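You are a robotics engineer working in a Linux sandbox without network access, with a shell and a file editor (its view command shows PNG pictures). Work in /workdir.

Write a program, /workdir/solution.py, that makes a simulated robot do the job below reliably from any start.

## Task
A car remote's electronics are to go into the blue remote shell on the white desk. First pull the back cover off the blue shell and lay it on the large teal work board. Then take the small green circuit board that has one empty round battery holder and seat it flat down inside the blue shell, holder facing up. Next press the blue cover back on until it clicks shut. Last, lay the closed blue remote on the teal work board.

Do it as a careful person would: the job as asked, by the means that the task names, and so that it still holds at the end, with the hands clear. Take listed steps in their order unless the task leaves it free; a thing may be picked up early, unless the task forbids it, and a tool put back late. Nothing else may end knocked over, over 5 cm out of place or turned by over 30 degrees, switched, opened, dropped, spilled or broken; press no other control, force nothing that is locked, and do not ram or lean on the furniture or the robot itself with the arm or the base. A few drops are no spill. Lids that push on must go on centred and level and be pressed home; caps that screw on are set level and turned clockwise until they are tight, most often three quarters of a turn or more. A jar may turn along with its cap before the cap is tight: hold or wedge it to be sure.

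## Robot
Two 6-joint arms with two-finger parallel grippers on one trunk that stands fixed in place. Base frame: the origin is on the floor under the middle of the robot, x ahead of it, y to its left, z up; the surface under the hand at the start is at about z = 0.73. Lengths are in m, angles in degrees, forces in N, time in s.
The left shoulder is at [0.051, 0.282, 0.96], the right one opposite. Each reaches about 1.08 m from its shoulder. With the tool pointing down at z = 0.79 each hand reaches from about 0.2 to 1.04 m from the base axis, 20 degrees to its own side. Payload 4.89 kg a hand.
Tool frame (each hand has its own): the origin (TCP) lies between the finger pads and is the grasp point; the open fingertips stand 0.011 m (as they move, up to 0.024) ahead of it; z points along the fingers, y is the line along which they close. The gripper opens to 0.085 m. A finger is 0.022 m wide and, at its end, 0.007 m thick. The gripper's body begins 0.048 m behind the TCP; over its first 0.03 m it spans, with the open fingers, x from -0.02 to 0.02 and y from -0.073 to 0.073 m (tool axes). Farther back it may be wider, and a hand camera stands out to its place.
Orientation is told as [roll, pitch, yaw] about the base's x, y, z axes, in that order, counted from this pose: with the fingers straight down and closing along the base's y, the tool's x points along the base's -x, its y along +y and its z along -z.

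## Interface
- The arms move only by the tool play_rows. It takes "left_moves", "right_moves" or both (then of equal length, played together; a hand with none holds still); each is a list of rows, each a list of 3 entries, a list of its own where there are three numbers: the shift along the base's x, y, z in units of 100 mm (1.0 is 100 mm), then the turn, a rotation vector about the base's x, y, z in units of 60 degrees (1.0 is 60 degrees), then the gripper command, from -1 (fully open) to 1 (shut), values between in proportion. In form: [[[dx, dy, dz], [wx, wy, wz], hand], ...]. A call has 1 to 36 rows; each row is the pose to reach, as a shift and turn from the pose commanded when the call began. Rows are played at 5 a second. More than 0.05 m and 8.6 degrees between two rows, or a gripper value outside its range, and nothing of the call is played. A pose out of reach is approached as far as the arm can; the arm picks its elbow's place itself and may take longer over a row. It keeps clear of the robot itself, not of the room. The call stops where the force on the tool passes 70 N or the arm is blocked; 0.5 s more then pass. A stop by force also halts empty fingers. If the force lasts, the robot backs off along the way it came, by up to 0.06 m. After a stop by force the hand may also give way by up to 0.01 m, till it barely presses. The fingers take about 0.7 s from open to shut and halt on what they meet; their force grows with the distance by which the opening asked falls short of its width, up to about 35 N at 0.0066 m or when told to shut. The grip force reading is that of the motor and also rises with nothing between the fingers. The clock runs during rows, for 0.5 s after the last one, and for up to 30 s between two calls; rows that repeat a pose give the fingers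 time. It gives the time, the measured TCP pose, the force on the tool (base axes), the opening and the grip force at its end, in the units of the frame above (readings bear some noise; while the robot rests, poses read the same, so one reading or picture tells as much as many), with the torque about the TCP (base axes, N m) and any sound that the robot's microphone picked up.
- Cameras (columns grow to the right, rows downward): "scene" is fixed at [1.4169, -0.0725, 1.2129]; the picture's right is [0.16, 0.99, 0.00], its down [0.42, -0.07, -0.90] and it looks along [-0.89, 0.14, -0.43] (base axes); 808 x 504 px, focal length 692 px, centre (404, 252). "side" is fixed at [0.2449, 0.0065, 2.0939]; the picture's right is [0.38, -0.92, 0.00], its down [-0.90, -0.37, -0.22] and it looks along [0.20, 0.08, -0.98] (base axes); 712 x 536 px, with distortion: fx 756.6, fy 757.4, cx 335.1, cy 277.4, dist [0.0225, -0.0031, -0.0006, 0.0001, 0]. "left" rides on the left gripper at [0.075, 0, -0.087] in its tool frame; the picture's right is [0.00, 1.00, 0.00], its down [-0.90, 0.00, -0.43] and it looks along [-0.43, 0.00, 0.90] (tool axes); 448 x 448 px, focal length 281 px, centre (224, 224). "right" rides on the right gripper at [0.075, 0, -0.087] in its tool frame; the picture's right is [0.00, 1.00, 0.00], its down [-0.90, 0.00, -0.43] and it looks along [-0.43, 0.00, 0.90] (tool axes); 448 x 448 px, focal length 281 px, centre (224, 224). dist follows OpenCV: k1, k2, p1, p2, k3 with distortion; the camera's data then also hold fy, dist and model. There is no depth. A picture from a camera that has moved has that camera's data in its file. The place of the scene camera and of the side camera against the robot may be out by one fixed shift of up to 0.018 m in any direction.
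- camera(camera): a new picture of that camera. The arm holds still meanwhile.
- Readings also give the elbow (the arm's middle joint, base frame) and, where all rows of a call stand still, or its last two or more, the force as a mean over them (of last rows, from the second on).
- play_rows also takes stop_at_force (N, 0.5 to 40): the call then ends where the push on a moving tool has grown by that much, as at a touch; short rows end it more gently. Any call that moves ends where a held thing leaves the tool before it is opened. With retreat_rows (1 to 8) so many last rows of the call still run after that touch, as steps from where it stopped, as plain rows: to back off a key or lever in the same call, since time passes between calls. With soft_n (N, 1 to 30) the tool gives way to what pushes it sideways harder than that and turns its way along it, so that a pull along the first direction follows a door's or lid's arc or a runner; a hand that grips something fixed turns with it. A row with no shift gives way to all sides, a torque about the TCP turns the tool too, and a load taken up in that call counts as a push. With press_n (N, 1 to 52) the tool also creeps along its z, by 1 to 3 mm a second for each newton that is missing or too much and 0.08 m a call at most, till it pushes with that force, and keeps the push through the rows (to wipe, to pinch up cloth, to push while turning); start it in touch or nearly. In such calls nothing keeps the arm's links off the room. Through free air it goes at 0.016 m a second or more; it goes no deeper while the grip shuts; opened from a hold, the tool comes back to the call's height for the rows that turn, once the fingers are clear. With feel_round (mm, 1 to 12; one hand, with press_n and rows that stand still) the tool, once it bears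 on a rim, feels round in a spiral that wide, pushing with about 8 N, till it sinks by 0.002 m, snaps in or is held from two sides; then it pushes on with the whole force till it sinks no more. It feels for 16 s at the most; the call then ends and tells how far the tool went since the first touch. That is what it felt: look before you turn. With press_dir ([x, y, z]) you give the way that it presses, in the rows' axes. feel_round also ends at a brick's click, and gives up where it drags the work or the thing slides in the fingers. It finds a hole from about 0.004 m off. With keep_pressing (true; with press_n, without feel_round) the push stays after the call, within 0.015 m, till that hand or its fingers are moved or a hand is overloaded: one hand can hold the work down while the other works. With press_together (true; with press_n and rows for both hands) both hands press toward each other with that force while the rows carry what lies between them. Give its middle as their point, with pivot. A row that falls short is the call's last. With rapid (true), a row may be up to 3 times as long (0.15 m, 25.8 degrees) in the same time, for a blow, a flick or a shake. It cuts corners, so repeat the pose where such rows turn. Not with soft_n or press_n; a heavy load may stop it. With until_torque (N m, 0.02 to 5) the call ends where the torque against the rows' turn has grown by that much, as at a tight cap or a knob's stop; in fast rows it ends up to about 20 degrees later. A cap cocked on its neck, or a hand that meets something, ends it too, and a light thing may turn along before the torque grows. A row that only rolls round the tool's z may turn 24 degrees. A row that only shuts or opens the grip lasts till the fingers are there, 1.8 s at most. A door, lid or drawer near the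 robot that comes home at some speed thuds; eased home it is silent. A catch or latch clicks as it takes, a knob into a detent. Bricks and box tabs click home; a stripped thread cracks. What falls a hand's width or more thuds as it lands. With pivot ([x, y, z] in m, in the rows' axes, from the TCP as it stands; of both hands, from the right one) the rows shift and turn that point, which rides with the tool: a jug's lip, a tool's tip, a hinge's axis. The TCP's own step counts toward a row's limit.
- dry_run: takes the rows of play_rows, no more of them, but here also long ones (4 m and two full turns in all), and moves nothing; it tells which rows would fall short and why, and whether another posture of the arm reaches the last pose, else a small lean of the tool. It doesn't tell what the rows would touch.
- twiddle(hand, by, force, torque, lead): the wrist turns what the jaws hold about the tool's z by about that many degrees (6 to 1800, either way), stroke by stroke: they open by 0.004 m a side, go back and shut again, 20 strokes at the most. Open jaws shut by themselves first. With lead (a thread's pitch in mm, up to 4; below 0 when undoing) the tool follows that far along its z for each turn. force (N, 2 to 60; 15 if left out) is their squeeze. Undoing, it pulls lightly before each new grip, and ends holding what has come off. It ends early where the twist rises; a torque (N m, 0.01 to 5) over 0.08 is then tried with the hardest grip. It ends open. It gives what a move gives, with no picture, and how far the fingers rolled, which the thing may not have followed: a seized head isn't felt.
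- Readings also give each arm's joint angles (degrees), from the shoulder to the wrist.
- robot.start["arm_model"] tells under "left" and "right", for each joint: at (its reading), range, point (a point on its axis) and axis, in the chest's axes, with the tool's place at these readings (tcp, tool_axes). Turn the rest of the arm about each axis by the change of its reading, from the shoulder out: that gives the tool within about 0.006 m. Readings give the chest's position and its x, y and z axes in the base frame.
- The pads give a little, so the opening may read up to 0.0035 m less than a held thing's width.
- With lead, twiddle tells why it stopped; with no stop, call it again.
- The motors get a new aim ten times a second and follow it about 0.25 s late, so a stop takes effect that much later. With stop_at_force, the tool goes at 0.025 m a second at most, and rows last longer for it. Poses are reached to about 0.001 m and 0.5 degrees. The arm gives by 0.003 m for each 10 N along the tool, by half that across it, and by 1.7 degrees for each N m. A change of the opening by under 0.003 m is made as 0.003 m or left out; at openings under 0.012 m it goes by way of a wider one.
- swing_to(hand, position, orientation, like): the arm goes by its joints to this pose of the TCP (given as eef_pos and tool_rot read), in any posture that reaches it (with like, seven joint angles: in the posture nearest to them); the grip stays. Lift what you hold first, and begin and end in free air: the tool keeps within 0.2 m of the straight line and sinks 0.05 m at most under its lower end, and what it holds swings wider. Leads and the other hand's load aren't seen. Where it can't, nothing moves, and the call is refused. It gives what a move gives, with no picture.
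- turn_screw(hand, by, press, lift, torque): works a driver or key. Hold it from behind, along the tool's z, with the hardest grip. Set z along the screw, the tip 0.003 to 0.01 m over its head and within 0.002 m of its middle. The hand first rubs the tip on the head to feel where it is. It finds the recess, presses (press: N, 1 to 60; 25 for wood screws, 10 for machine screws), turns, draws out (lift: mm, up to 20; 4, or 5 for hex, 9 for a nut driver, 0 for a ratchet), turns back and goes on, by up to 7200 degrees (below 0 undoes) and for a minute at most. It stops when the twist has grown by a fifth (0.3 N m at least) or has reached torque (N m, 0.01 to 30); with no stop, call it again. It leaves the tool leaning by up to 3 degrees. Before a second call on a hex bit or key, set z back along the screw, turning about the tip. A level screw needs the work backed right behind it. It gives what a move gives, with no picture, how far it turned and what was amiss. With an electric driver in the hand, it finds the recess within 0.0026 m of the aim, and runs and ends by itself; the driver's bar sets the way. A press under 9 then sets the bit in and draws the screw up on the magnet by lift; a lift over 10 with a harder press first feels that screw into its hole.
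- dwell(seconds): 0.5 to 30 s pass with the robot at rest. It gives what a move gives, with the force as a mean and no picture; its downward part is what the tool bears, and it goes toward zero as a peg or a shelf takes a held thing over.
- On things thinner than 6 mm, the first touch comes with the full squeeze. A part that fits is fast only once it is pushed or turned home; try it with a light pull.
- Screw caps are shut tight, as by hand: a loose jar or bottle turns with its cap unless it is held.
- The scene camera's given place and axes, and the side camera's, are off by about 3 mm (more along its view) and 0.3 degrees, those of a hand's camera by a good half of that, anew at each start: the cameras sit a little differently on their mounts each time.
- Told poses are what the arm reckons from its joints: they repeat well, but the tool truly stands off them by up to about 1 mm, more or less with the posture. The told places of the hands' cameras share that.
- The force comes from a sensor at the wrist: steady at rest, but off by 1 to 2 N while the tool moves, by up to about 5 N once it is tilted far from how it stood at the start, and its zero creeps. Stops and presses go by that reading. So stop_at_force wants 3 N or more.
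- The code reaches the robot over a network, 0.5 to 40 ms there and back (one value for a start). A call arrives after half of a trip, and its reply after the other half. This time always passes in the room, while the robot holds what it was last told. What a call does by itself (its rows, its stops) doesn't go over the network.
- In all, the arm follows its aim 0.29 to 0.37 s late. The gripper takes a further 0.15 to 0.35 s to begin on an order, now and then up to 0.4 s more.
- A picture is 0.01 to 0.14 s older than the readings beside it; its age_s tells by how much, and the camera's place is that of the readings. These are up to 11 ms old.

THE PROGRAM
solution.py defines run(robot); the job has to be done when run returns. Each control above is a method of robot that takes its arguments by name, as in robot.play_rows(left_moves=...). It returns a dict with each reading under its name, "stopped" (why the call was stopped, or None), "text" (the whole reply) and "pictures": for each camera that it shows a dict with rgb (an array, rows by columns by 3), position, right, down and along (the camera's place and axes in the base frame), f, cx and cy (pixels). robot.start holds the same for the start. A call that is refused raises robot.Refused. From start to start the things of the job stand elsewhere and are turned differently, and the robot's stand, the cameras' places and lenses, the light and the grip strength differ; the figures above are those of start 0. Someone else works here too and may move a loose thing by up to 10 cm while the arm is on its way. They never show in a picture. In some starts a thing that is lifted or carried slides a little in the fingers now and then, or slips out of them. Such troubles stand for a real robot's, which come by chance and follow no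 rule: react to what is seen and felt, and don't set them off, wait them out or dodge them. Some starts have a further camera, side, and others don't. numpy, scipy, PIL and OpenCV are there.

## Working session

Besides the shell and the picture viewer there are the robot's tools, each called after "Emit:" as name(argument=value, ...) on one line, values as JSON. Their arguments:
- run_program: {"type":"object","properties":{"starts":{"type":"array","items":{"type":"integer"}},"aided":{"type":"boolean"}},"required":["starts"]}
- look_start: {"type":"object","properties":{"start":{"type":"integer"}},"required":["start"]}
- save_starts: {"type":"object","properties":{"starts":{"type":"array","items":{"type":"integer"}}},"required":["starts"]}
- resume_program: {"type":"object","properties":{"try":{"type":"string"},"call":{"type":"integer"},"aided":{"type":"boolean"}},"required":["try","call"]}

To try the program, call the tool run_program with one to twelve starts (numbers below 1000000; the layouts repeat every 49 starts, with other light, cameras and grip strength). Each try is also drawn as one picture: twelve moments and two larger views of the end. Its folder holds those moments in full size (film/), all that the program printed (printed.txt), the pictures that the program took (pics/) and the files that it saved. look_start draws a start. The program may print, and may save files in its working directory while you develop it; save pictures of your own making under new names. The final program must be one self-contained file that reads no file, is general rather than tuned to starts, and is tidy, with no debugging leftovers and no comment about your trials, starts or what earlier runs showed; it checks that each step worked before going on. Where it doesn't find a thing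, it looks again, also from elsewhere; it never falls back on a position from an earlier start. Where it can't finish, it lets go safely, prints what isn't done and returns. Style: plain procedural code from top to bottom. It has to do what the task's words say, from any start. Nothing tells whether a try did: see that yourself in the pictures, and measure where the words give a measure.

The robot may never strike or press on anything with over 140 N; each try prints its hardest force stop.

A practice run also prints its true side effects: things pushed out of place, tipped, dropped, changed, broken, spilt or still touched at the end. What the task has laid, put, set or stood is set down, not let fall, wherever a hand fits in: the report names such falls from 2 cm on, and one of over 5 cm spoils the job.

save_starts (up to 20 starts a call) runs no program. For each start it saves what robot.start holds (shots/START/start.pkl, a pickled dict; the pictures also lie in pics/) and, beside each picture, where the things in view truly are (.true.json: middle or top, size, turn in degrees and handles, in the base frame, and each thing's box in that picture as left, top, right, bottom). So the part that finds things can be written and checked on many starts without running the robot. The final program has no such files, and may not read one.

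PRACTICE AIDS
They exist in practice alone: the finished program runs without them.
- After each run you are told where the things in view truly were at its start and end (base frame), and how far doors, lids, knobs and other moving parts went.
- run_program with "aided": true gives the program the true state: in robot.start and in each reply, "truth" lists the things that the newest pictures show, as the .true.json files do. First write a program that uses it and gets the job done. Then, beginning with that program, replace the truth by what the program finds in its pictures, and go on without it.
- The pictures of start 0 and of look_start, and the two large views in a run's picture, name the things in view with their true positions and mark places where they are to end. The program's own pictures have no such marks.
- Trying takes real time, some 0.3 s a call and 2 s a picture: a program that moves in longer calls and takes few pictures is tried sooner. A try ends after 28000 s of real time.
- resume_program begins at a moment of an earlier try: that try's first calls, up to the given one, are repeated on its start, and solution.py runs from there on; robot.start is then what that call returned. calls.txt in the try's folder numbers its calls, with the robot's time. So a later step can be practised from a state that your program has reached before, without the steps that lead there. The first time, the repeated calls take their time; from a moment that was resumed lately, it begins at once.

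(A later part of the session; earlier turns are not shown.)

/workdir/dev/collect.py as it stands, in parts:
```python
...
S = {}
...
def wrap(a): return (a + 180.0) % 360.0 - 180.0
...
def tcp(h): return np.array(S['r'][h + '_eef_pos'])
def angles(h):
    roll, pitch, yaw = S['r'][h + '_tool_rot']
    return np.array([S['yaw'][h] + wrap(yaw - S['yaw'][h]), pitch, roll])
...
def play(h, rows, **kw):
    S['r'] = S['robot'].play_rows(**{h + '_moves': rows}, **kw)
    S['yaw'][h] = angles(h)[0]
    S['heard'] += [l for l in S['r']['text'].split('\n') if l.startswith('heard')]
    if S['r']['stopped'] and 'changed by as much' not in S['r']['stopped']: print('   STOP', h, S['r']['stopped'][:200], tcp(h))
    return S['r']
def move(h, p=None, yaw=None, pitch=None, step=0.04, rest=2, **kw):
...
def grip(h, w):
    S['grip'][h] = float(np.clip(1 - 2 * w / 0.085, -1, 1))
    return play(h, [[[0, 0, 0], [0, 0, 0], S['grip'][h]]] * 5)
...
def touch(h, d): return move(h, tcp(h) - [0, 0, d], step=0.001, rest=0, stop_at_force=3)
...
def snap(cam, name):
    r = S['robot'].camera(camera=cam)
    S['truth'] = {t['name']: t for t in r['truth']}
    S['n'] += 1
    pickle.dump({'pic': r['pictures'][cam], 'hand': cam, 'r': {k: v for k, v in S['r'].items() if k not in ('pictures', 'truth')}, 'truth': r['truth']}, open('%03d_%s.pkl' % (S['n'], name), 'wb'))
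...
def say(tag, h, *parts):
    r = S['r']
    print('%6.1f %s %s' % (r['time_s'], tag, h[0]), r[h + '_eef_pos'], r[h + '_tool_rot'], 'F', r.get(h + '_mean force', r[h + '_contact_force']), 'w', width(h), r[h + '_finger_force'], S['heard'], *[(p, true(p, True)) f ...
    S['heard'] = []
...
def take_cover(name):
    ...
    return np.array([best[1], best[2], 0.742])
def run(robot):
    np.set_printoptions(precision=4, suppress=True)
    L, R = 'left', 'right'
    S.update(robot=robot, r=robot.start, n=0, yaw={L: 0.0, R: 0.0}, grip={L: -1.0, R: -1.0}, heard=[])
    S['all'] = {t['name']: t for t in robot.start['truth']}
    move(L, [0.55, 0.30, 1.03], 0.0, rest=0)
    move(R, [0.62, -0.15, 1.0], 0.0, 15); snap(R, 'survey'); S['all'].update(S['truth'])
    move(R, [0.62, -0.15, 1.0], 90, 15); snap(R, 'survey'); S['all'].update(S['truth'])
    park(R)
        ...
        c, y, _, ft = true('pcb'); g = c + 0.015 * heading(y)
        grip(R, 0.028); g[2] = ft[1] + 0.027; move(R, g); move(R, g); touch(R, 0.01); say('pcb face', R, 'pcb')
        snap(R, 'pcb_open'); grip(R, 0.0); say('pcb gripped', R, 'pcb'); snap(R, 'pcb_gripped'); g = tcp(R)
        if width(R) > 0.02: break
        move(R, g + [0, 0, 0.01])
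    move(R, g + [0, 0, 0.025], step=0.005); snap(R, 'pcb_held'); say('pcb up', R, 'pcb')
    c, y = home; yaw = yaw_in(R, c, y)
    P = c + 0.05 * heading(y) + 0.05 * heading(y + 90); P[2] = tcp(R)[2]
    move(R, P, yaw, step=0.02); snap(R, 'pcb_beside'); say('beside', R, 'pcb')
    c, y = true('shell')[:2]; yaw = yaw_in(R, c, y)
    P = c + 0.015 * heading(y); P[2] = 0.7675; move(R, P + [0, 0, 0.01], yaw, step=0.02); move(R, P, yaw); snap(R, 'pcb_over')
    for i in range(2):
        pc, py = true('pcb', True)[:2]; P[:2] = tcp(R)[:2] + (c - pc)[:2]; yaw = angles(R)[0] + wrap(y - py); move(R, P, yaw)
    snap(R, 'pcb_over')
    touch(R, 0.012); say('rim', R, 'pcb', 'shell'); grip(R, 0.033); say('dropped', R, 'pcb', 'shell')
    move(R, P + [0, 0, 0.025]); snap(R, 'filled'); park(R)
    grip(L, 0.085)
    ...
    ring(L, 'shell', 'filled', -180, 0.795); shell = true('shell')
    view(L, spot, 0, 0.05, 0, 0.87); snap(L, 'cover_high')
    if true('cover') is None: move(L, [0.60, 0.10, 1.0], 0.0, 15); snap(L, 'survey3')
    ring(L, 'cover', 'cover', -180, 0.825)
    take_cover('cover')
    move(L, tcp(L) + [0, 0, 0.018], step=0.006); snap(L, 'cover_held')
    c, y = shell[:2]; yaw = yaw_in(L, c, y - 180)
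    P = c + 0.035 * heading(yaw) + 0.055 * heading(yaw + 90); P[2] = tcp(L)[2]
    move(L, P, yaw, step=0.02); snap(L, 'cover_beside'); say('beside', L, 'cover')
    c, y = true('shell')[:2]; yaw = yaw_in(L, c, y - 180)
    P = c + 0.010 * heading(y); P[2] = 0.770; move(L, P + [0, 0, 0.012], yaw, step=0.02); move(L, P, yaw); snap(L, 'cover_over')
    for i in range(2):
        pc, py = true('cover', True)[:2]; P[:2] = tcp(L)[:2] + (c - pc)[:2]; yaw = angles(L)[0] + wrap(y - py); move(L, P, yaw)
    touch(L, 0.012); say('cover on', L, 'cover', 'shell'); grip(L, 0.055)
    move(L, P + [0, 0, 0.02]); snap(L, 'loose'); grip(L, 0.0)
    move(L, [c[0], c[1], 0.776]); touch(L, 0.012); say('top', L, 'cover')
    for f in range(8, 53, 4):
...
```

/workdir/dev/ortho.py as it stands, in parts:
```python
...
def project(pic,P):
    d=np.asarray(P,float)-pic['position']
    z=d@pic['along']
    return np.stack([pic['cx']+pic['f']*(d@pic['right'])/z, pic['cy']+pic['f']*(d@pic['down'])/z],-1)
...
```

View /workdir/dev/v.png

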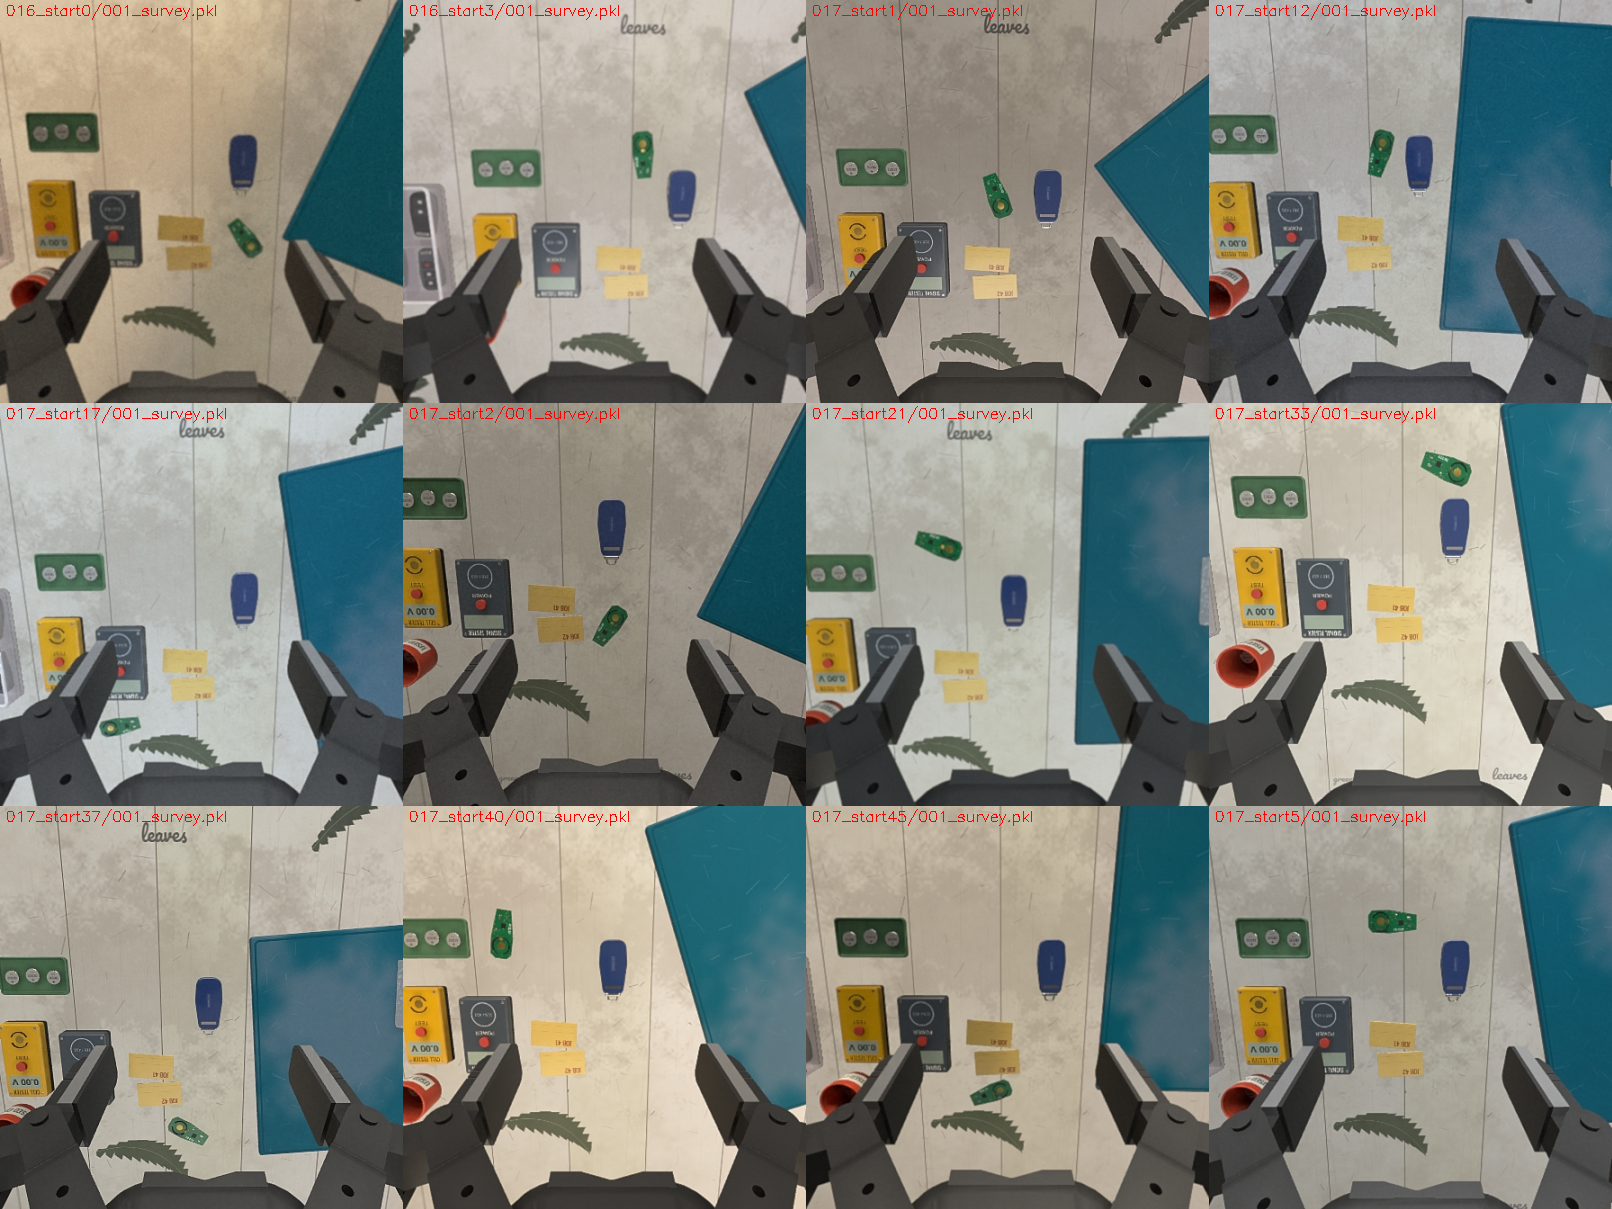

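View /workdir/dev/v2.png

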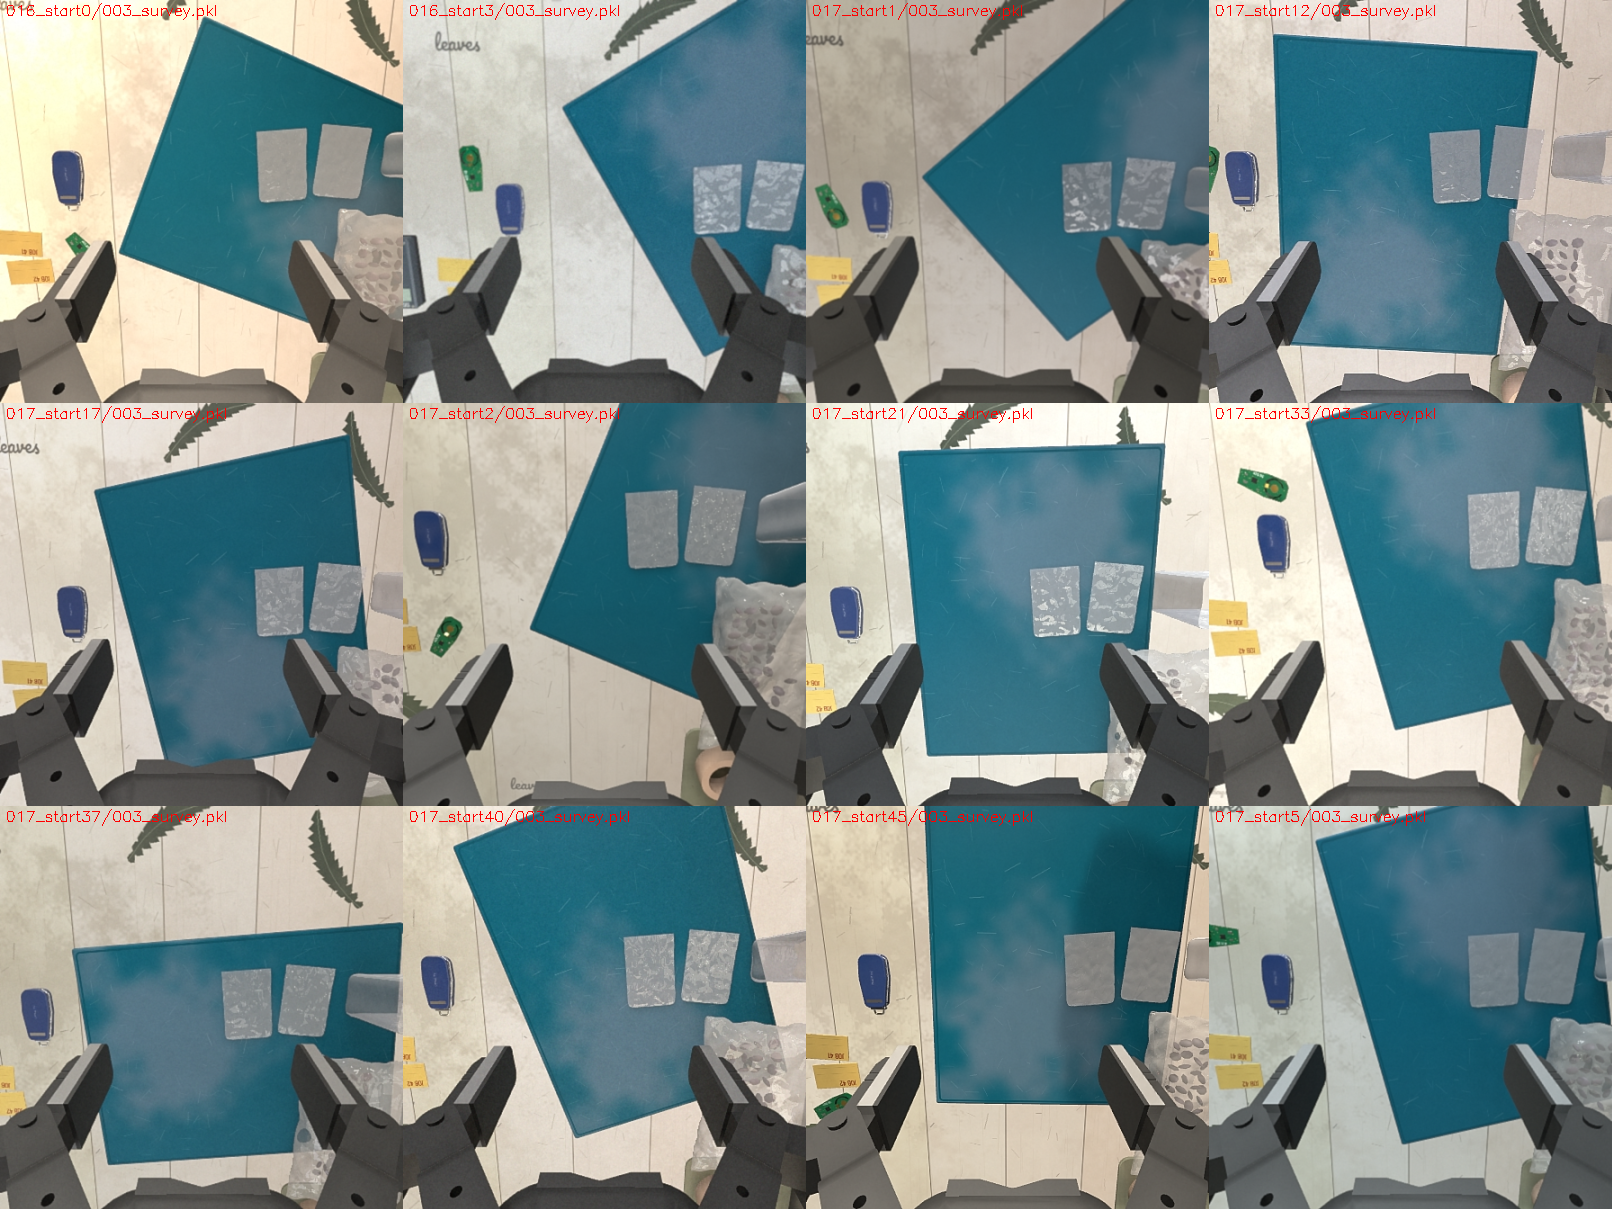

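```bash
cd /workdir; cat > dev/data.py <<'E'
import pickle, glob, numpy as np, re
NAMES = {'cover': 'remote back cover', 'pcb': "grey remote's circuit board", 'shell': 'new remote shell'}
def heading(yaw): return np.array([np.cos(np.radians(yaw)), np.sin(np.radians(yaw)), 0.0])
def true(d,part):
    T={t['name']:t for t in d['truth']}; t=T.get(NAMES[part])
    if t is None: return None
    c=np.array(t['centre'],float)
    if part=='shell': c[:2]=T["blue remote's front shell"]['top'][:2] if "blue remote's front shell" in T else c[:2]+0.007*heading(t['yaw'])[:2]
    return c,t['yaw'],t['tilt'],t['foot_top_z']
RUNS=sorted(glob.glob('/workdir/runs/01[67]_start*'),key=lambda r:int(r.split('start')[1]))
def files(run,name): return sorted(glob.glob(f'{run}/[0-9][0-9][0-9]_{name}.pkl'))
def load(f): return pickle.load(open(f,'rb'))
E
cat > dev/crops.py <<'E'
import sys,cv2; sys.path.insert(0,'/workdir/dev')
from data import *; from ortho import project
out,name,part=sys.argv[1:4]; idx=[int(a) for a in sys.argv[4].split(',')]; sc=float(sys.argv[5]); W,H=int(sys.argv[6]),int(sys.argv[7]); nc=int(sys.argv[8])
ims=[]
for i in idx:
  for run in RUNS:
    fs=files(run,name)
    im=np.zeros((H,W,3),np.uint8)
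    if len(fs)>max(i,-i-1):
        d=load(fs[i]); t=true(d,part)
        if t is not None:
            u=project(d['pic'],t[0]); im=cv2.getRectSubPix(np.ascontiguousarray(d['pic']['rgb']),(W,H),tuple(np.clip(u,0,447)))
    im=cv2.resize(im,None,fx=sc,fy=sc,interpolation=cv2.INTER_CUBIC); cv2.putText(im,run.split('start')[1],(3,15),0,0.5,(255,0,0),1); ims.append(im)
while len(ims)%nc: ims.append(ims[0]*0)
cv2.imwrite(out,np.vstack([np.hstack(ims[k:k+nc]) for k in range(0,len(ims),nc)])[...,::-1])
E
python3 dev/crops.py dev/v.png shell shell -4,-3 1.7 150 200 6; python3 dev/crops.py dev/v2.png filled shell -4,-3 1.7 150 200 6
```

```text
(no output)
```

View /workdir/dev/v.png

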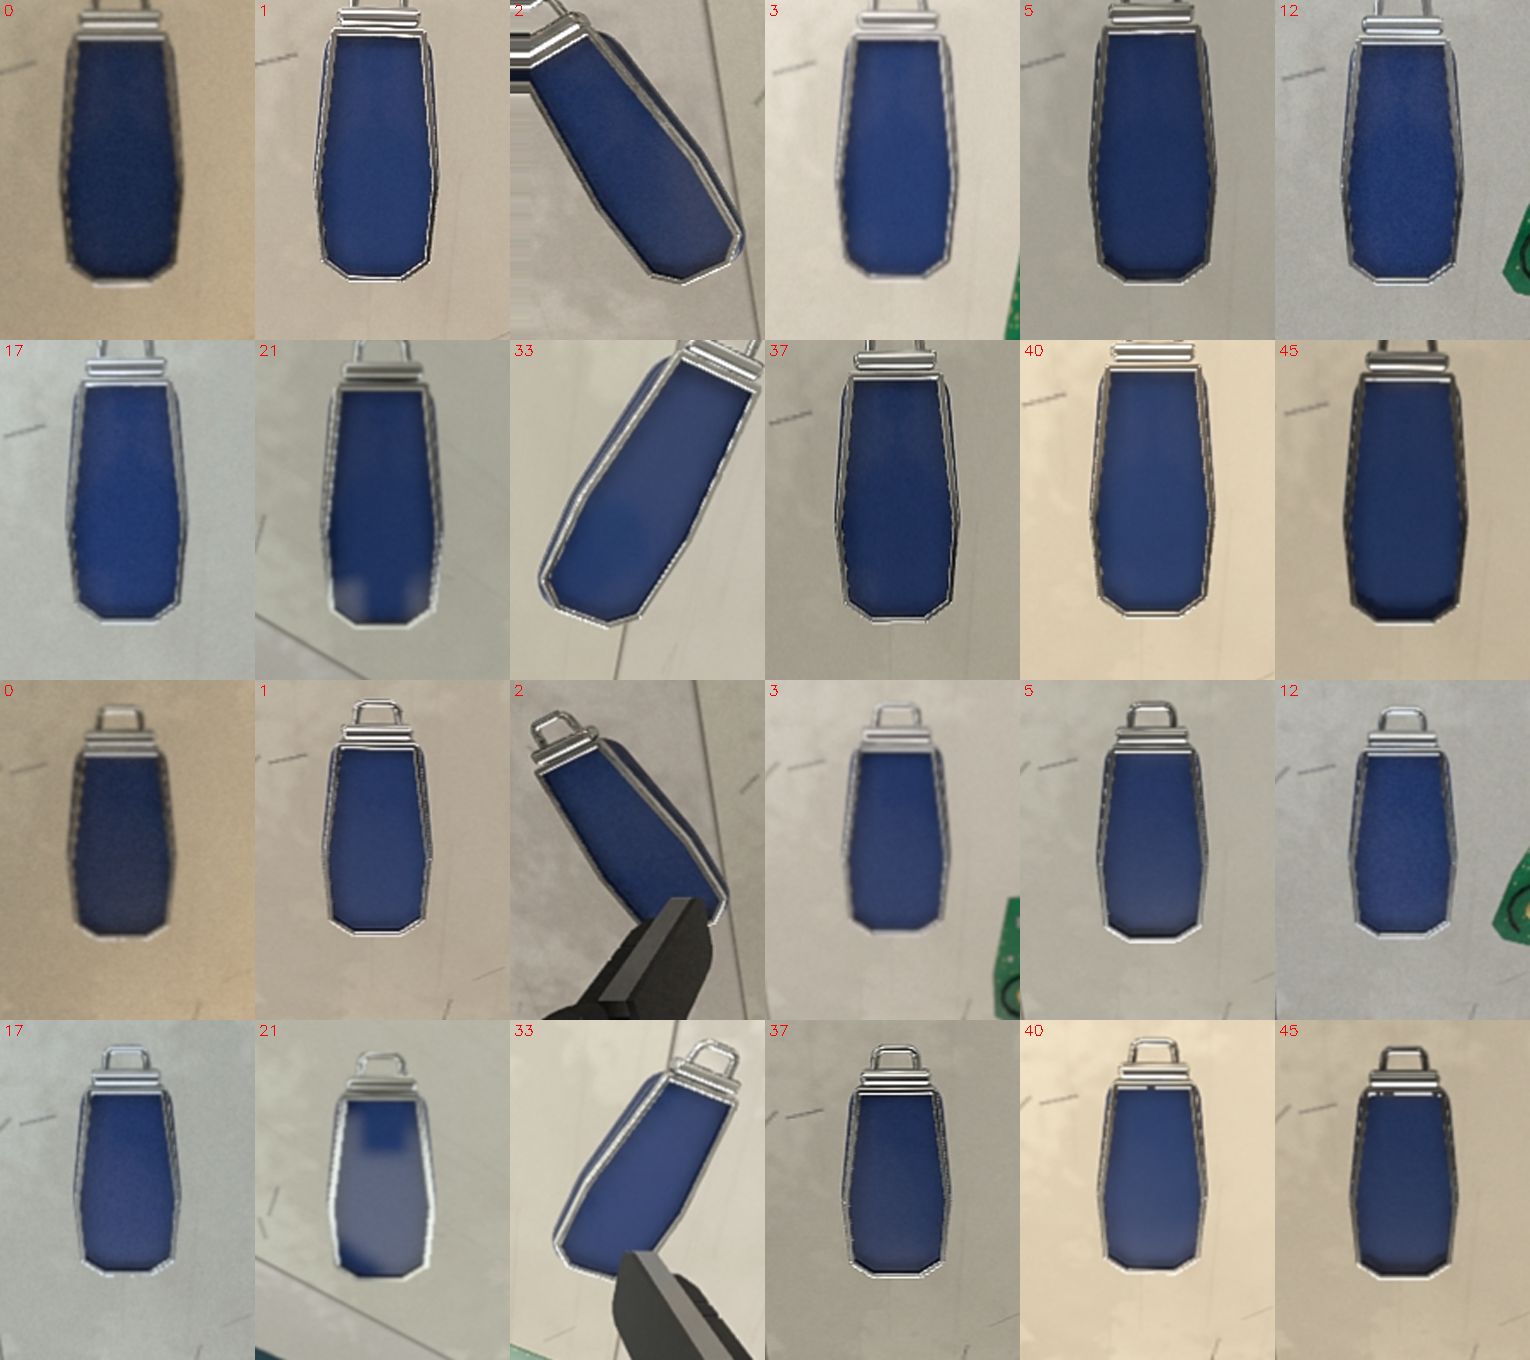

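View /workdir/dev/v2.png

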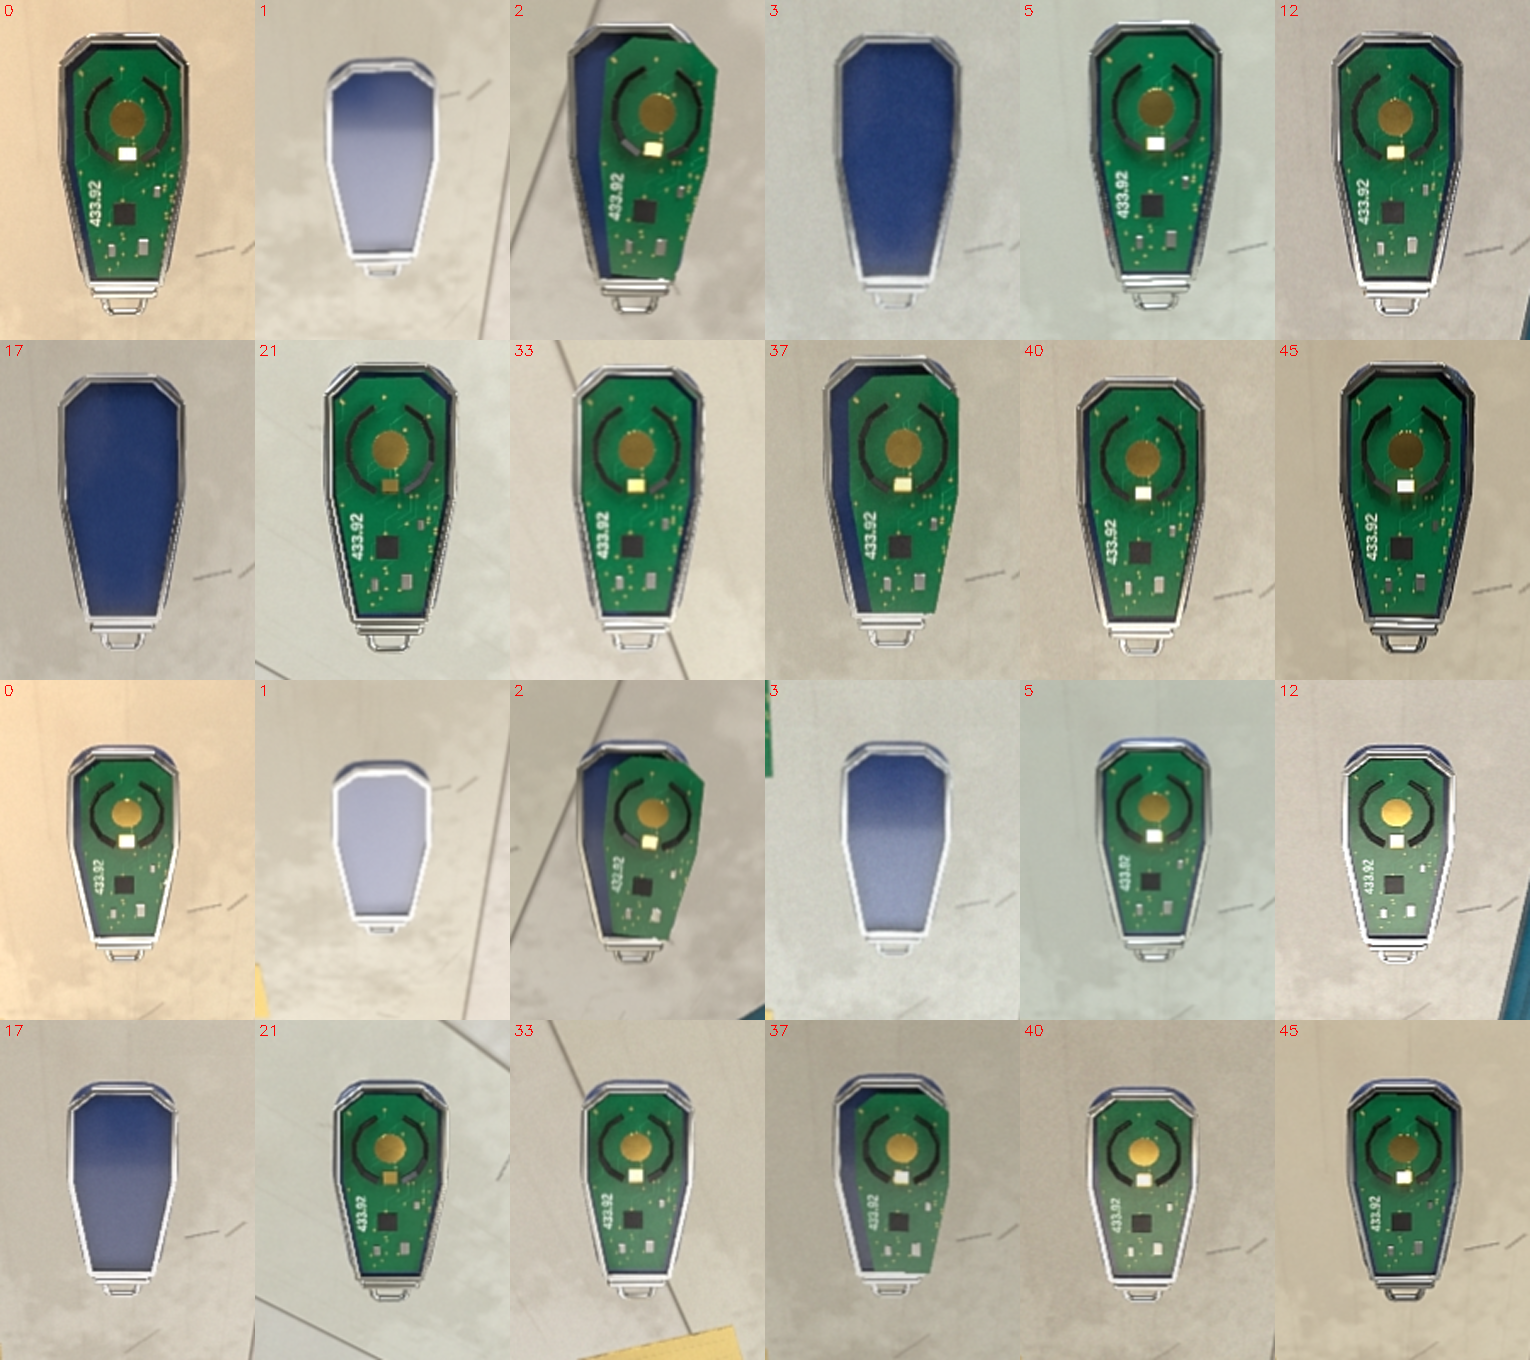

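```bash
cd /workdir; grep -n "" runs/016_start0/calls.txt | sed -n '225,250p' | tr '\n' ';'; python3 - <<'E'
import sys; sys.path.insert(0,'dev')
from data import *
for n in ('cover_beside','pcb_beside'):
    d=load(files('runs/016_start0',n)[0]); print(n,d['r']['time_s'])
s=open('dev/collect.py').read()
open('dev/lib.py','w').write(s[:s.index('def run(')])
E
grep -E " (212.6|311.2) s" runs/016_start0/calls.txt
cat > dev/t_cover.py <<'E'
def run(robot):
    np.set_printoptions(precision=4, suppress=True)
    L='left'
    S.update(robot=robot, r=robot.start, n=0, yaw={L: 0.0, 'right': 0.0}, grip={L: 1.0, 'right': -1.0}, heard=[])
    S['r']=robot.play_rows(left_moves=[[[0,0,0],[0,0,0],1]])
    for ex,ey,ea in CASES:
        snap(L,'a'); c,y=true('shell')[:2]; print('====',ex,ey,ea)
        P=c+0.010*heading(y); P[2]=0.770; yaw=wrap(y-180); move(L,P+[0,0,0.012],yaw,step=0.02); move(L,P,yaw); snap(L,'a')
        for i in range(2):
            pc,py=true('cover',True)[:2]; P[:2]=tcp(L)[:2]+(c-pc)[:2]; yaw=angles(L)[0]+wrap(y-py); move(L,P,yaw)
        move(L,P+[ex*1e-3,ey*1e-3,0],yaw+ea)
        touch(L,0.012); say('on',L,'cover','shell'); grip(L,0.055); say('let go',L,'cover','shell')
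        move(L,P+[0,0,0.02]); snap(L,'loose'); grip(L,0.0)
        move(L,[c[0],c[1],0.776]); touch(L,0.012); say('top',L,'cover')
        for f in range(8,45,6):
            r=play(L,[[[0,0,0],[0,0,0],1.0]]*5,press_n=f)
            if 'snap' in r['text']: break
        say('press %d'%f,L,'cover','shell')
        play(L,[[[0,0,0.03*k],[0,0,0],1.0] for k in range(1,13)]); say('off',L,'cover','shell')
        if 'snap' in r['text']: break
        grip(L,0.085); snap(L,'a'); take_cover('c'); move(L,tcp(L)+[0,0,0.02],step=0.005); S['heard']=[]
E
(cat dev/lib.py dev/t_cover.py; echo "CASES=[(0,3,0),(0,2.3,0),(0,1.6,0),(0,1,0)]") > solution.py
```

```text
225:225 297.0 s play_rows;226:226 298.1 s play_rows;227:227 300.2 s play_rows;228:228 301.0 s play_rows;229:229 303.4 s play_rows;230:230 305.0 s play_rows;231:231 305.0 s camera;232:232 307.2 s play_rows;233:233 307.2 s camera;234:234 309.0 s play_rows;235:235 309.0 s camera;236:236 311.2 s play_rows;237:237 311.2 s camera;238:238 313.0 s play_rows;239:239 314.1 s play_rows;240:240 314.1 s camera;241:241 315.3 s play_rows;242:242 316.5 s play_rows;243:243 318.9 s play_rows;244:244 320.9 s play_rows;245:245 322.1 s play_rows;246:246 322.1 s camera;247:247 324.3 s play_rows;248:248 325.5 s play_rows;249:249 327.5 s play_rows;250:250 329.1 s play_rows;cover_beside 311.2
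pcb_beside 212.6
159 212.6 s play_rows
160 212.6 s camera
236 311.2 s play_rows
237 311.2 s camera
```

Emit:
resume_program(try="016_start0", call=237, aided=true)

```text
start 0: the program ran to its end; ended at 390 s after 56 calls; force stops 0; side effects: none; picture: runs/018_start0/film.png
truly, at the start (base frame, m): new remote shell middle [0.587, -0.09, 0.735], turned -180.0 degrees; work board middle [0.619, 0.252, 0.736], turned -112.0 degrees; grey remote's circuit board middle [0.697, -0.081, 0.732], turned 37.0 degrees; blue remote's front shell top [0.58, -0.09, 0.736], turned -180.0 degrees; small plastic bag middle [0.563, 0.215, 0.744]; small plastic bag middle [0.558, 0.298, 0.744]; open plastic bag middle [0.55, 0.405, 0.789]; bag of spare parts middle [0.75, 0.378, 0.772]; signal tester button middle [0.686, -0.275, 0.755], slid to -0.0 (shut 0.0, open 0.002); coin cell middle [0.542, -0.315, 0.736], turned -90.0 degrees; signal tester middle [0.68, -0.275, 0.741], turned -90.0 degrees; coin cell middle [0.539, -0.345, 0.736], turned -90.0 degrees; cell tester button middle [0.671, -0.365, 0.755], slid to -0.0 (shut 0.0, open 0.002); cell tray middle [0.54, -0.345, 0.733], turned 90.0 degrees; plastic job tag middle [0.682, -0.18, 0.731], turned -94.0 degrees; remote back cover middle [0.58, -0.09, 0.742], turned -180.0 degrees
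truly, at the end (base frame, m): new remote shell middle [0.588, -0.09, 0.735], turned 178.0 degrees; work board middle [0.619, 0.252, 0.736], turned -112.0 degrees; grey remote's circuit board middle [0.582, -0.09, 0.738], turned 177.0 degrees; blue remote's front shell top [0.581, -0.09, 0.736], turned 178.0 degrees; remote back cover middle [0.581, -0.09, 0.742], turned 179.0 degrees; plastic job tag middle [0.682, -0.18, 0.731], turned -94.0 degrees; plastic job tag middle [0.729, -0.168, 0.731], turned -87.0 degrees; signal tester button middle [0.686, -0.275, 0.755], slid to -0.0 (shut 0.0, open 0.002); signal tester middle [0.68, -0.275, 0.741], turned -90.0 degrees; coin cell middle [0.542, -0.315, 0.736], turned -90.0 degrees; coin cell middle [0.539, -0.345, 0.736], turned -90.0 degrees; cell tray middle [0.54, -0.345, 0.733], turned 90.0 degrees; coin cell middle [0.542, -0.375, 0.736], turned -90.0 degrees; cell tester button middle [0.671, -0.365, 0.755], slid to -0.0 (shut 0.0, open 0.002); cell tester middle [0.665, -0.365, 0.742], turned -90.0 degrees; remote shell middle [0.607, -0.469, 0.741], turned 176.0 degrees
truly, parts that move: signal tester button slides from 0 (shut) to 2 (open) mm: -0 at the start, -0 to -0 on the way, -0 at the end; cell tester button slides from 0 (shut) to 2 (open) mm: -0 at the start, -0 to -0 on the way, -0 at the end; grey remote cell clip slides from 0 (shut) to 3 (open) mm: -0 at the start, -0 to -0 on the way, -0 at the end
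96 34.7 [] ('cover', (array([ 0.579, -0.087,  0.742]), 179.0, 0, [0.739, 0.746])) ('shell', (array([ 0.579, -0.09 ,  0.735]), 179.0, 0, [0.73, 0.739]))
 323.3 let go l [0.5703, -0.0869, 0.7634] [0.0, 0.1, -0.9] F [0.14, 0.19, -0.14] w 0.0554 0.1 [] ('cover', (array([ 0.579, -0.087,  0.742]), 179.0, 0, [0.739, 0.746])) ('shell', (array([ 0.579, -0.09 ,  0.735]), 179.0, 0, [0.73, 0.739]))
 330.4 top l [0.5793, -0.0898, 0.7703] [0.1, 0.1, -0.9] F [-0.2, -0.2, 0.9] w 0.0 25.2 [] ('cover', (array([ 0.579, -0.087,  0.742]), 179.0, 0, [0.739, 0.746]))
 341.5 press 44 l [0.581, -0.0914, 0.7693] [-0.2, -0.3, -0.9] F [-5.34, 5.21, 42.74] w 0.0 25.0 ['heard: click, click'] ('cover', (array([ 0.581, -0.088,  0.741]), 179.0, 0, [0.738, 0.745])) ('shell', (array([ 0.581, -0.091,  0.734]), 179.0, 0, [0.73, 0.738]))
 344.5 off l [0.5789, -0.0898, 0.7843] [0.1, 0.1, -0.9] F [-0.6, 0.0, -0.9] w 0.0 27.9 [] ('cover', (array([ 0.58 , -0.087,  0.742]), 179.0, 0, [0.739, 0.746])) ('shell', (array([ 0.581, -0.091,  0.735]), 179.0, 0, [0.73, 0.739]))
 353.9 cover top l [0.5796, -0.0873, 0.7704] [0.0, 0.1, -0.9] F [0.1, 0.8, 1.6] w 0.0 25.1 [] ('cover', (array([ 0.58 , -0.087,  0.742]), 179.0, 0, [0.739, 0.746]))
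 360.6 cover gripped l [0.5701, -0.0868, 0.7635] [0.0, 0.1, -0.9] F [0.35, 0.6, 0.11] w 0.0396 34.4 [] ('cover', (array([ 0.58 , -0.086,  0.742]), 179.0, 0, [0.739, 0.746]))
==== 0 2.3 0
 370.9 on l [0.5712, -0.0893, 0.7647] [0.1, 0.1, -1.4] F [0.2, 0.2, 1.2] w 0.0396 35.1 [] ('cover', (array([ 0.581, -0.089,  0.743]), 179.0, 0, [0.74, 0.747])) ('shell', (array([ 0.581, -0.09 ,  0.735]), 178.0, 0, [0.73, 0.739]))
 373.2 let go l [0.5712, -0.0893, 0.7648] [0.0, 0.1, -1.4] F [0.62, 0.24, 0.21] w 0.0554 0.1 [] ('cover', (array([ 0.581, -0.089,  0.743]), 179.0, 0, [0.74, 0.747])) ('shell', (array([ 0.581, -0.09 ,  0.735]), 178.0, 0, [0.73, 0.739]))
 380.2 top l [0.5811, -0.0907, 0.772] [0.0, 0.1, -1.4] F [0.2, 0.7, 1.8] w 0.0 24.4 [] ('cover', (array([ 0.581, -0.089,  0.743]), 179.0, 0, [0.74, 0.747]))
 386.6 press 26 l [0.5812, -0.0911, 0.7697] [0.1, -0.1, -1.4] F [-3.34, 3.69, 25.15] w 0.0 24.8 ['heard: snap'] ('cover', (array([ 0.581, -0.09 ,  0.742]), 179.0, 0, [0.738, 0.745])) ('shell', (array([ 0.581, -0.09 ,  0.734]), 178.0, 0, [0.73, 0.738]))
 389.5 off l [0.581, -0.0909, 0.7944] [0.0, 0.1, -1.4] F [1.0, 0.8, -0.8] w 0.0 26.2 [] ('cover', (array([ 0.581, -0.09 ,  0.742]), 179.0, 0, [0.739, 0.746])) ('shell', (array([ 0.581, -0.09 ,  0.735]), 178.0, 0, [0.73, 0.739]))
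```

```bash
cd /workdir; cat > dev/t_cover2.py <<'E'
def run(robot):
    np.set_printoptions(precision=4, suppress=True)
    L='left'
    S.update(robot=robot, r=robot.start, n=0, yaw={L: 0.0, 'right': 0.0}, grip={L: 1.0, 'right': -1.0}, heard=[])
    S['r']=robot.play_rows(left_moves=[[[0,0,0],[0,0,0],1]])
    snap(L,'a'); c,y=true('shell')[:2]
    P=c+0.010*heading(y); P[2]=0.768; yaw=wrap(y-180); move(L,P+[0,0,0.012],yaw,step=0.02); move(L,P,yaw); snap(L,'a')
    for i in range(2):
        pc,py=true('cover',True)[:2]; P[:2]=tcp(L)[:2]+(c-pc)[:2]; yaw=angles(L)[0]+wrap(y-py); move(L,P,yaw)
    D=(-3,-2.5,-2,-1.5,-1,1,1.5,2,2.5,3)
    for ex,ey,ea in [(0,0,0)]+[(d,0,0) for d in D]+[(0,d,0) for d in D]+[(0,0,d) for d in (-12,-8,-5,-3,3,5,8,12)]+[(0,0,0)]:
        Q=P+[ex*1e-3,ey*1e-3,0]+0.01*(heading(yaw)-heading(yaw+ea))
        move(L,Q,yaw+ea); move(L,Q,yaw+ea)
        touch(L,0.008); print(ex,ey,ea,((tcp(L)-P)*1000).round(1),true('cover',True)[:3],true('shell',True)[:3])
        move(L,tcp(L)+[0,0,0.004],rest=0)
E
cat dev/lib.py dev/t_cover2.py > solution.py
```

```text
(no output)
```

Emit:
resume_program(try="016_start0", call=237, aided=true)

```text
start 0: the program ran to its end; ended at 465 s after 127 calls; force stops 0; side effects: new shell/cap is still touched; picture: runs/019_start0/film.png
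truly, at the start (base frame, m): new remote shell middle [0.587, -0.09, 0.735], turned -180.0 degrees; work board middle [0.619, 0.252, 0.736], turned -112.0 degrees; grey remote's circuit board middle [0.697, -0.081, 0.732], turned 37.0 degrees; blue remote's front shell top [0.58, -0.09, 0.736], turned -180.0 degrees; small plastic bag middle [0.563, 0.215, 0.744]; small plastic bag middle [0.558, 0.298, 0.744]; open plastic bag middle [0.55, 0.405, 0.789]; bag of spare parts middle [0.75, 0.378, 0.772]; signal tester button middle [0.686, -0.275, 0.755], slid to -0.0 (shut 0.0, open 0.002); coin cell middle [0.542, -0.315, 0.736], turned -90.0 degrees; signal tester middle [0.68, -0.275, 0.741], turned -90.0 degrees; coin cell middle [0.539, -0.345, 0.736], turned -90.0 degrees; cell tester button middle [0.671, -0.365, 0.755], slid to -0.0 (shut 0.0, open 0.002); cell tray middle [0.54, -0.345, 0.733], turned 90.0 degrees; plastic job tag middle [0.682, -0.18, 0.731], turned -94.0 degrees; remote back cover middle [0.58, -0.09, 0.742], turned -180.0 degrees
truly, at the end (base frame, m): new remote shell middle [0.586, -0.085, 0.735], turned -174.0 degrees; work board middle [0.619, 0.252, 0.736], turned -112.0 degrees; grey remote's circuit board middle [0.584, -0.092, 0.74], turned 173.0 degrees; blue remote's front shell top [0.579, -0.086, 0.736], turned -174.0 degrees; remote back cover middle [0.58, -0.09, 0.747], turned 179.0 degrees; plastic job tag middle [0.682, -0.18, 0.731], turned -94.0 degrees; plastic job tag middle [0.729, -0.168, 0.731], turned -87.0 degrees; signal tester middle [0.68, -0.275, 0.741], turned -90.0 degrees; signal tester button middle [0.686, -0.275, 0.755], slid to -0.0 (shut 0.0, open 0.002); coin cell middle [0.542, -0.315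, 0.736], turned -90.0 degrees; coin cell middle [0.539, -0.345, 0.736], turned -90.0 degrees; cell tray middle [0.54, -0.345, 0.733], turned 90.0 degrees; coin cell middle [0.542, -0.375, 0.736], turned -90.0 degrees; cell tester button middle [0.671, -0.365, 0.755], slid to -0.0 (shut 0.0, open 0.002); cell tester middle [0.665, -0.365, 0.742], turned -90.0 degrees; remote shell middle [0.607, -0.469, 0.741], turned 176.0 degrees
truly, parts that move: signal tester button slides from 0 (shut) to 2 (open) mm: -0 at the start, -0 to -0 on the way, -0 at the end; cell tester button slides from 0 (shut) to 2 (open) mm: -0 at the start, -0 to -0 on the way, -0 at the end; grey remote cell clip slides from 0 (shut) to 3 (open) mm: -0 at the start, -0 to -0 on the way, -0 at the end
-179.0, 0)
2 0 0 [ 2.  -0.2 -2.6] (array([ 0.582, -0.09 ,  0.744]), 179.0, 1) (array([ 0.579, -0.089,  0.735]), -179.0, 0)
2.5 0 0 [ 2.4 -0.2 -2.6] (array([ 0.582, -0.09 ,  0.744]), 179.0, 0) (array([ 0.579, -0.089,  0.735]), -179.0, 0)
3 0 0 [ 3.3  0.2 -2.2] (array([ 0.583, -0.09 ,  0.744]), 179.0, 0) (array([ 0.579, -0.089,  0.735]), -179.0, 0)
0 -3 0 [ 0.7 -2.5 -2.5] (array([ 0.58 , -0.092,  0.744]), 179.0, 0) (array([ 0.579, -0.089,  0.735]), -179.0, 0)
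0 -2.5 0 [-0.2 -3.2 -0.8] (array([ 0.579, -0.093,  0.746]), 179.0, 0) (array([ 0.579, -0.089,  0.735]), -179.0, 1)
0 -2 0 [ 0.1 -1.2 -2.4] (array([ 0.58 , -0.091,  0.744]), 179.0, 0) (array([ 0.579, -0.091,  0.735]), -177.0, 0)
0 -1.5 0 [ 0.2 -2.4 -2.3] (array([ 0.58 , -0.092,  0.744]), 179.0, 0) (array([ 0.579, -0.092,  0.734]), -177.0, 0)
0 -1 0 [ 0.5 -1.1 -2.5] (array([ 0.58 , -0.091,  0.744]), 179.0, 0) (array([ 0.58 , -0.091,  0.735]), -177.0, 0)
0 1 0 [ 0.   0.4 -2.9] (array([ 0.579, -0.089,  0.744]), 179.0, 1) (array([ 0.58 , -0.09 ,  0.734]), -174.0, 1)
0 1.5 0 [ 0.1  1.5 -2.8] (array([ 0.58 , -0.088,  0.744]), 179.0, 1) (array([ 0.579, -0.088,  0.735]), -175.0, 1)
0 2 0 [-0.1  1.6 -2.8] (array([ 0.579, -0.088,  0.744]), 179.0, 0) (array([ 0.579, -0.088,  0.735]), -175.0, 1)
0 2.5 0 [ 0.3  2.6 -2.7] (array([ 0.58 , -0.087,  0.744]), 179.0, 1) (array([ 0.58 , -0.087,  0.735]), -175.0, 1)
0 3 0 [-0.1  3.  -2.6] (array([ 0.579, -0.087,  0.744]), 179.0, 1) (array([ 0.579, -0.086,  0.735]), -174.0, 1)
0 0 -12 [ 0.9  2.  -2.5] (array([ 0.58 , -0.09 ,  0.744]), 167.0, 0) (array([ 0.579, -0.086,  0.734]), -174.0, 1)
0 0 -8 [ 0.   0.6 -2.5] (array([ 0.579, -0.09 ,  0.744]), 172.0, 1) (array([ 0.579, -0.086,  0.735]), -174.0, 0)
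0 0 -5 [ 0.1  1.4 -2.6] (array([ 0.58 , -0.089,  0.744]), 174.0, 0) (array([ 0.579, -0.086,  0.735]), -174.0, 1)
0 0 -3 [ 0.2  0.3 -2.8] (array([ 0.58 , -0.09 ,  0.744]), 176.0, 0) (array([ 0.579, -0.086,  0.735]), -174.0, 1)
0 0 3 [-0.8 -0.6 -2.7] (array([ 0.579, -0.09 ,  0.744]), -178.0, 0) (array([ 0.579, -0.086,  0.735]), -174.0, 0)
0 0 5 [-0.5 -0.4 -2.8] (array([ 0.579, -0.089,  0.744]), -176.0, 1) (array([ 0.579, -0.086,  0.735]), -174.0, 1)
0 0 8 [ 0.3 -2.  -2.6] (array([ 0.58 , -0.09 ,  0.744]), -173.0, 0) (array([ 0.579, -0.086,  0.735]), -174.0, 1)
0 0 12 [-0.7 -1.8 -2.6] (array([ 0.579, -0.09 ,  0.744]), -169.0, 0) (array([ 0.579, -0.086,  0.735]), -174.0, 2)
0 0 0 [ 0.1 -0.1 -2.9] (array([ 0.58 , -0.09 ,  0.744]), 179.0, 0) (array([ 0.579, -0.086,  0.734]), -174.0, 1)
```

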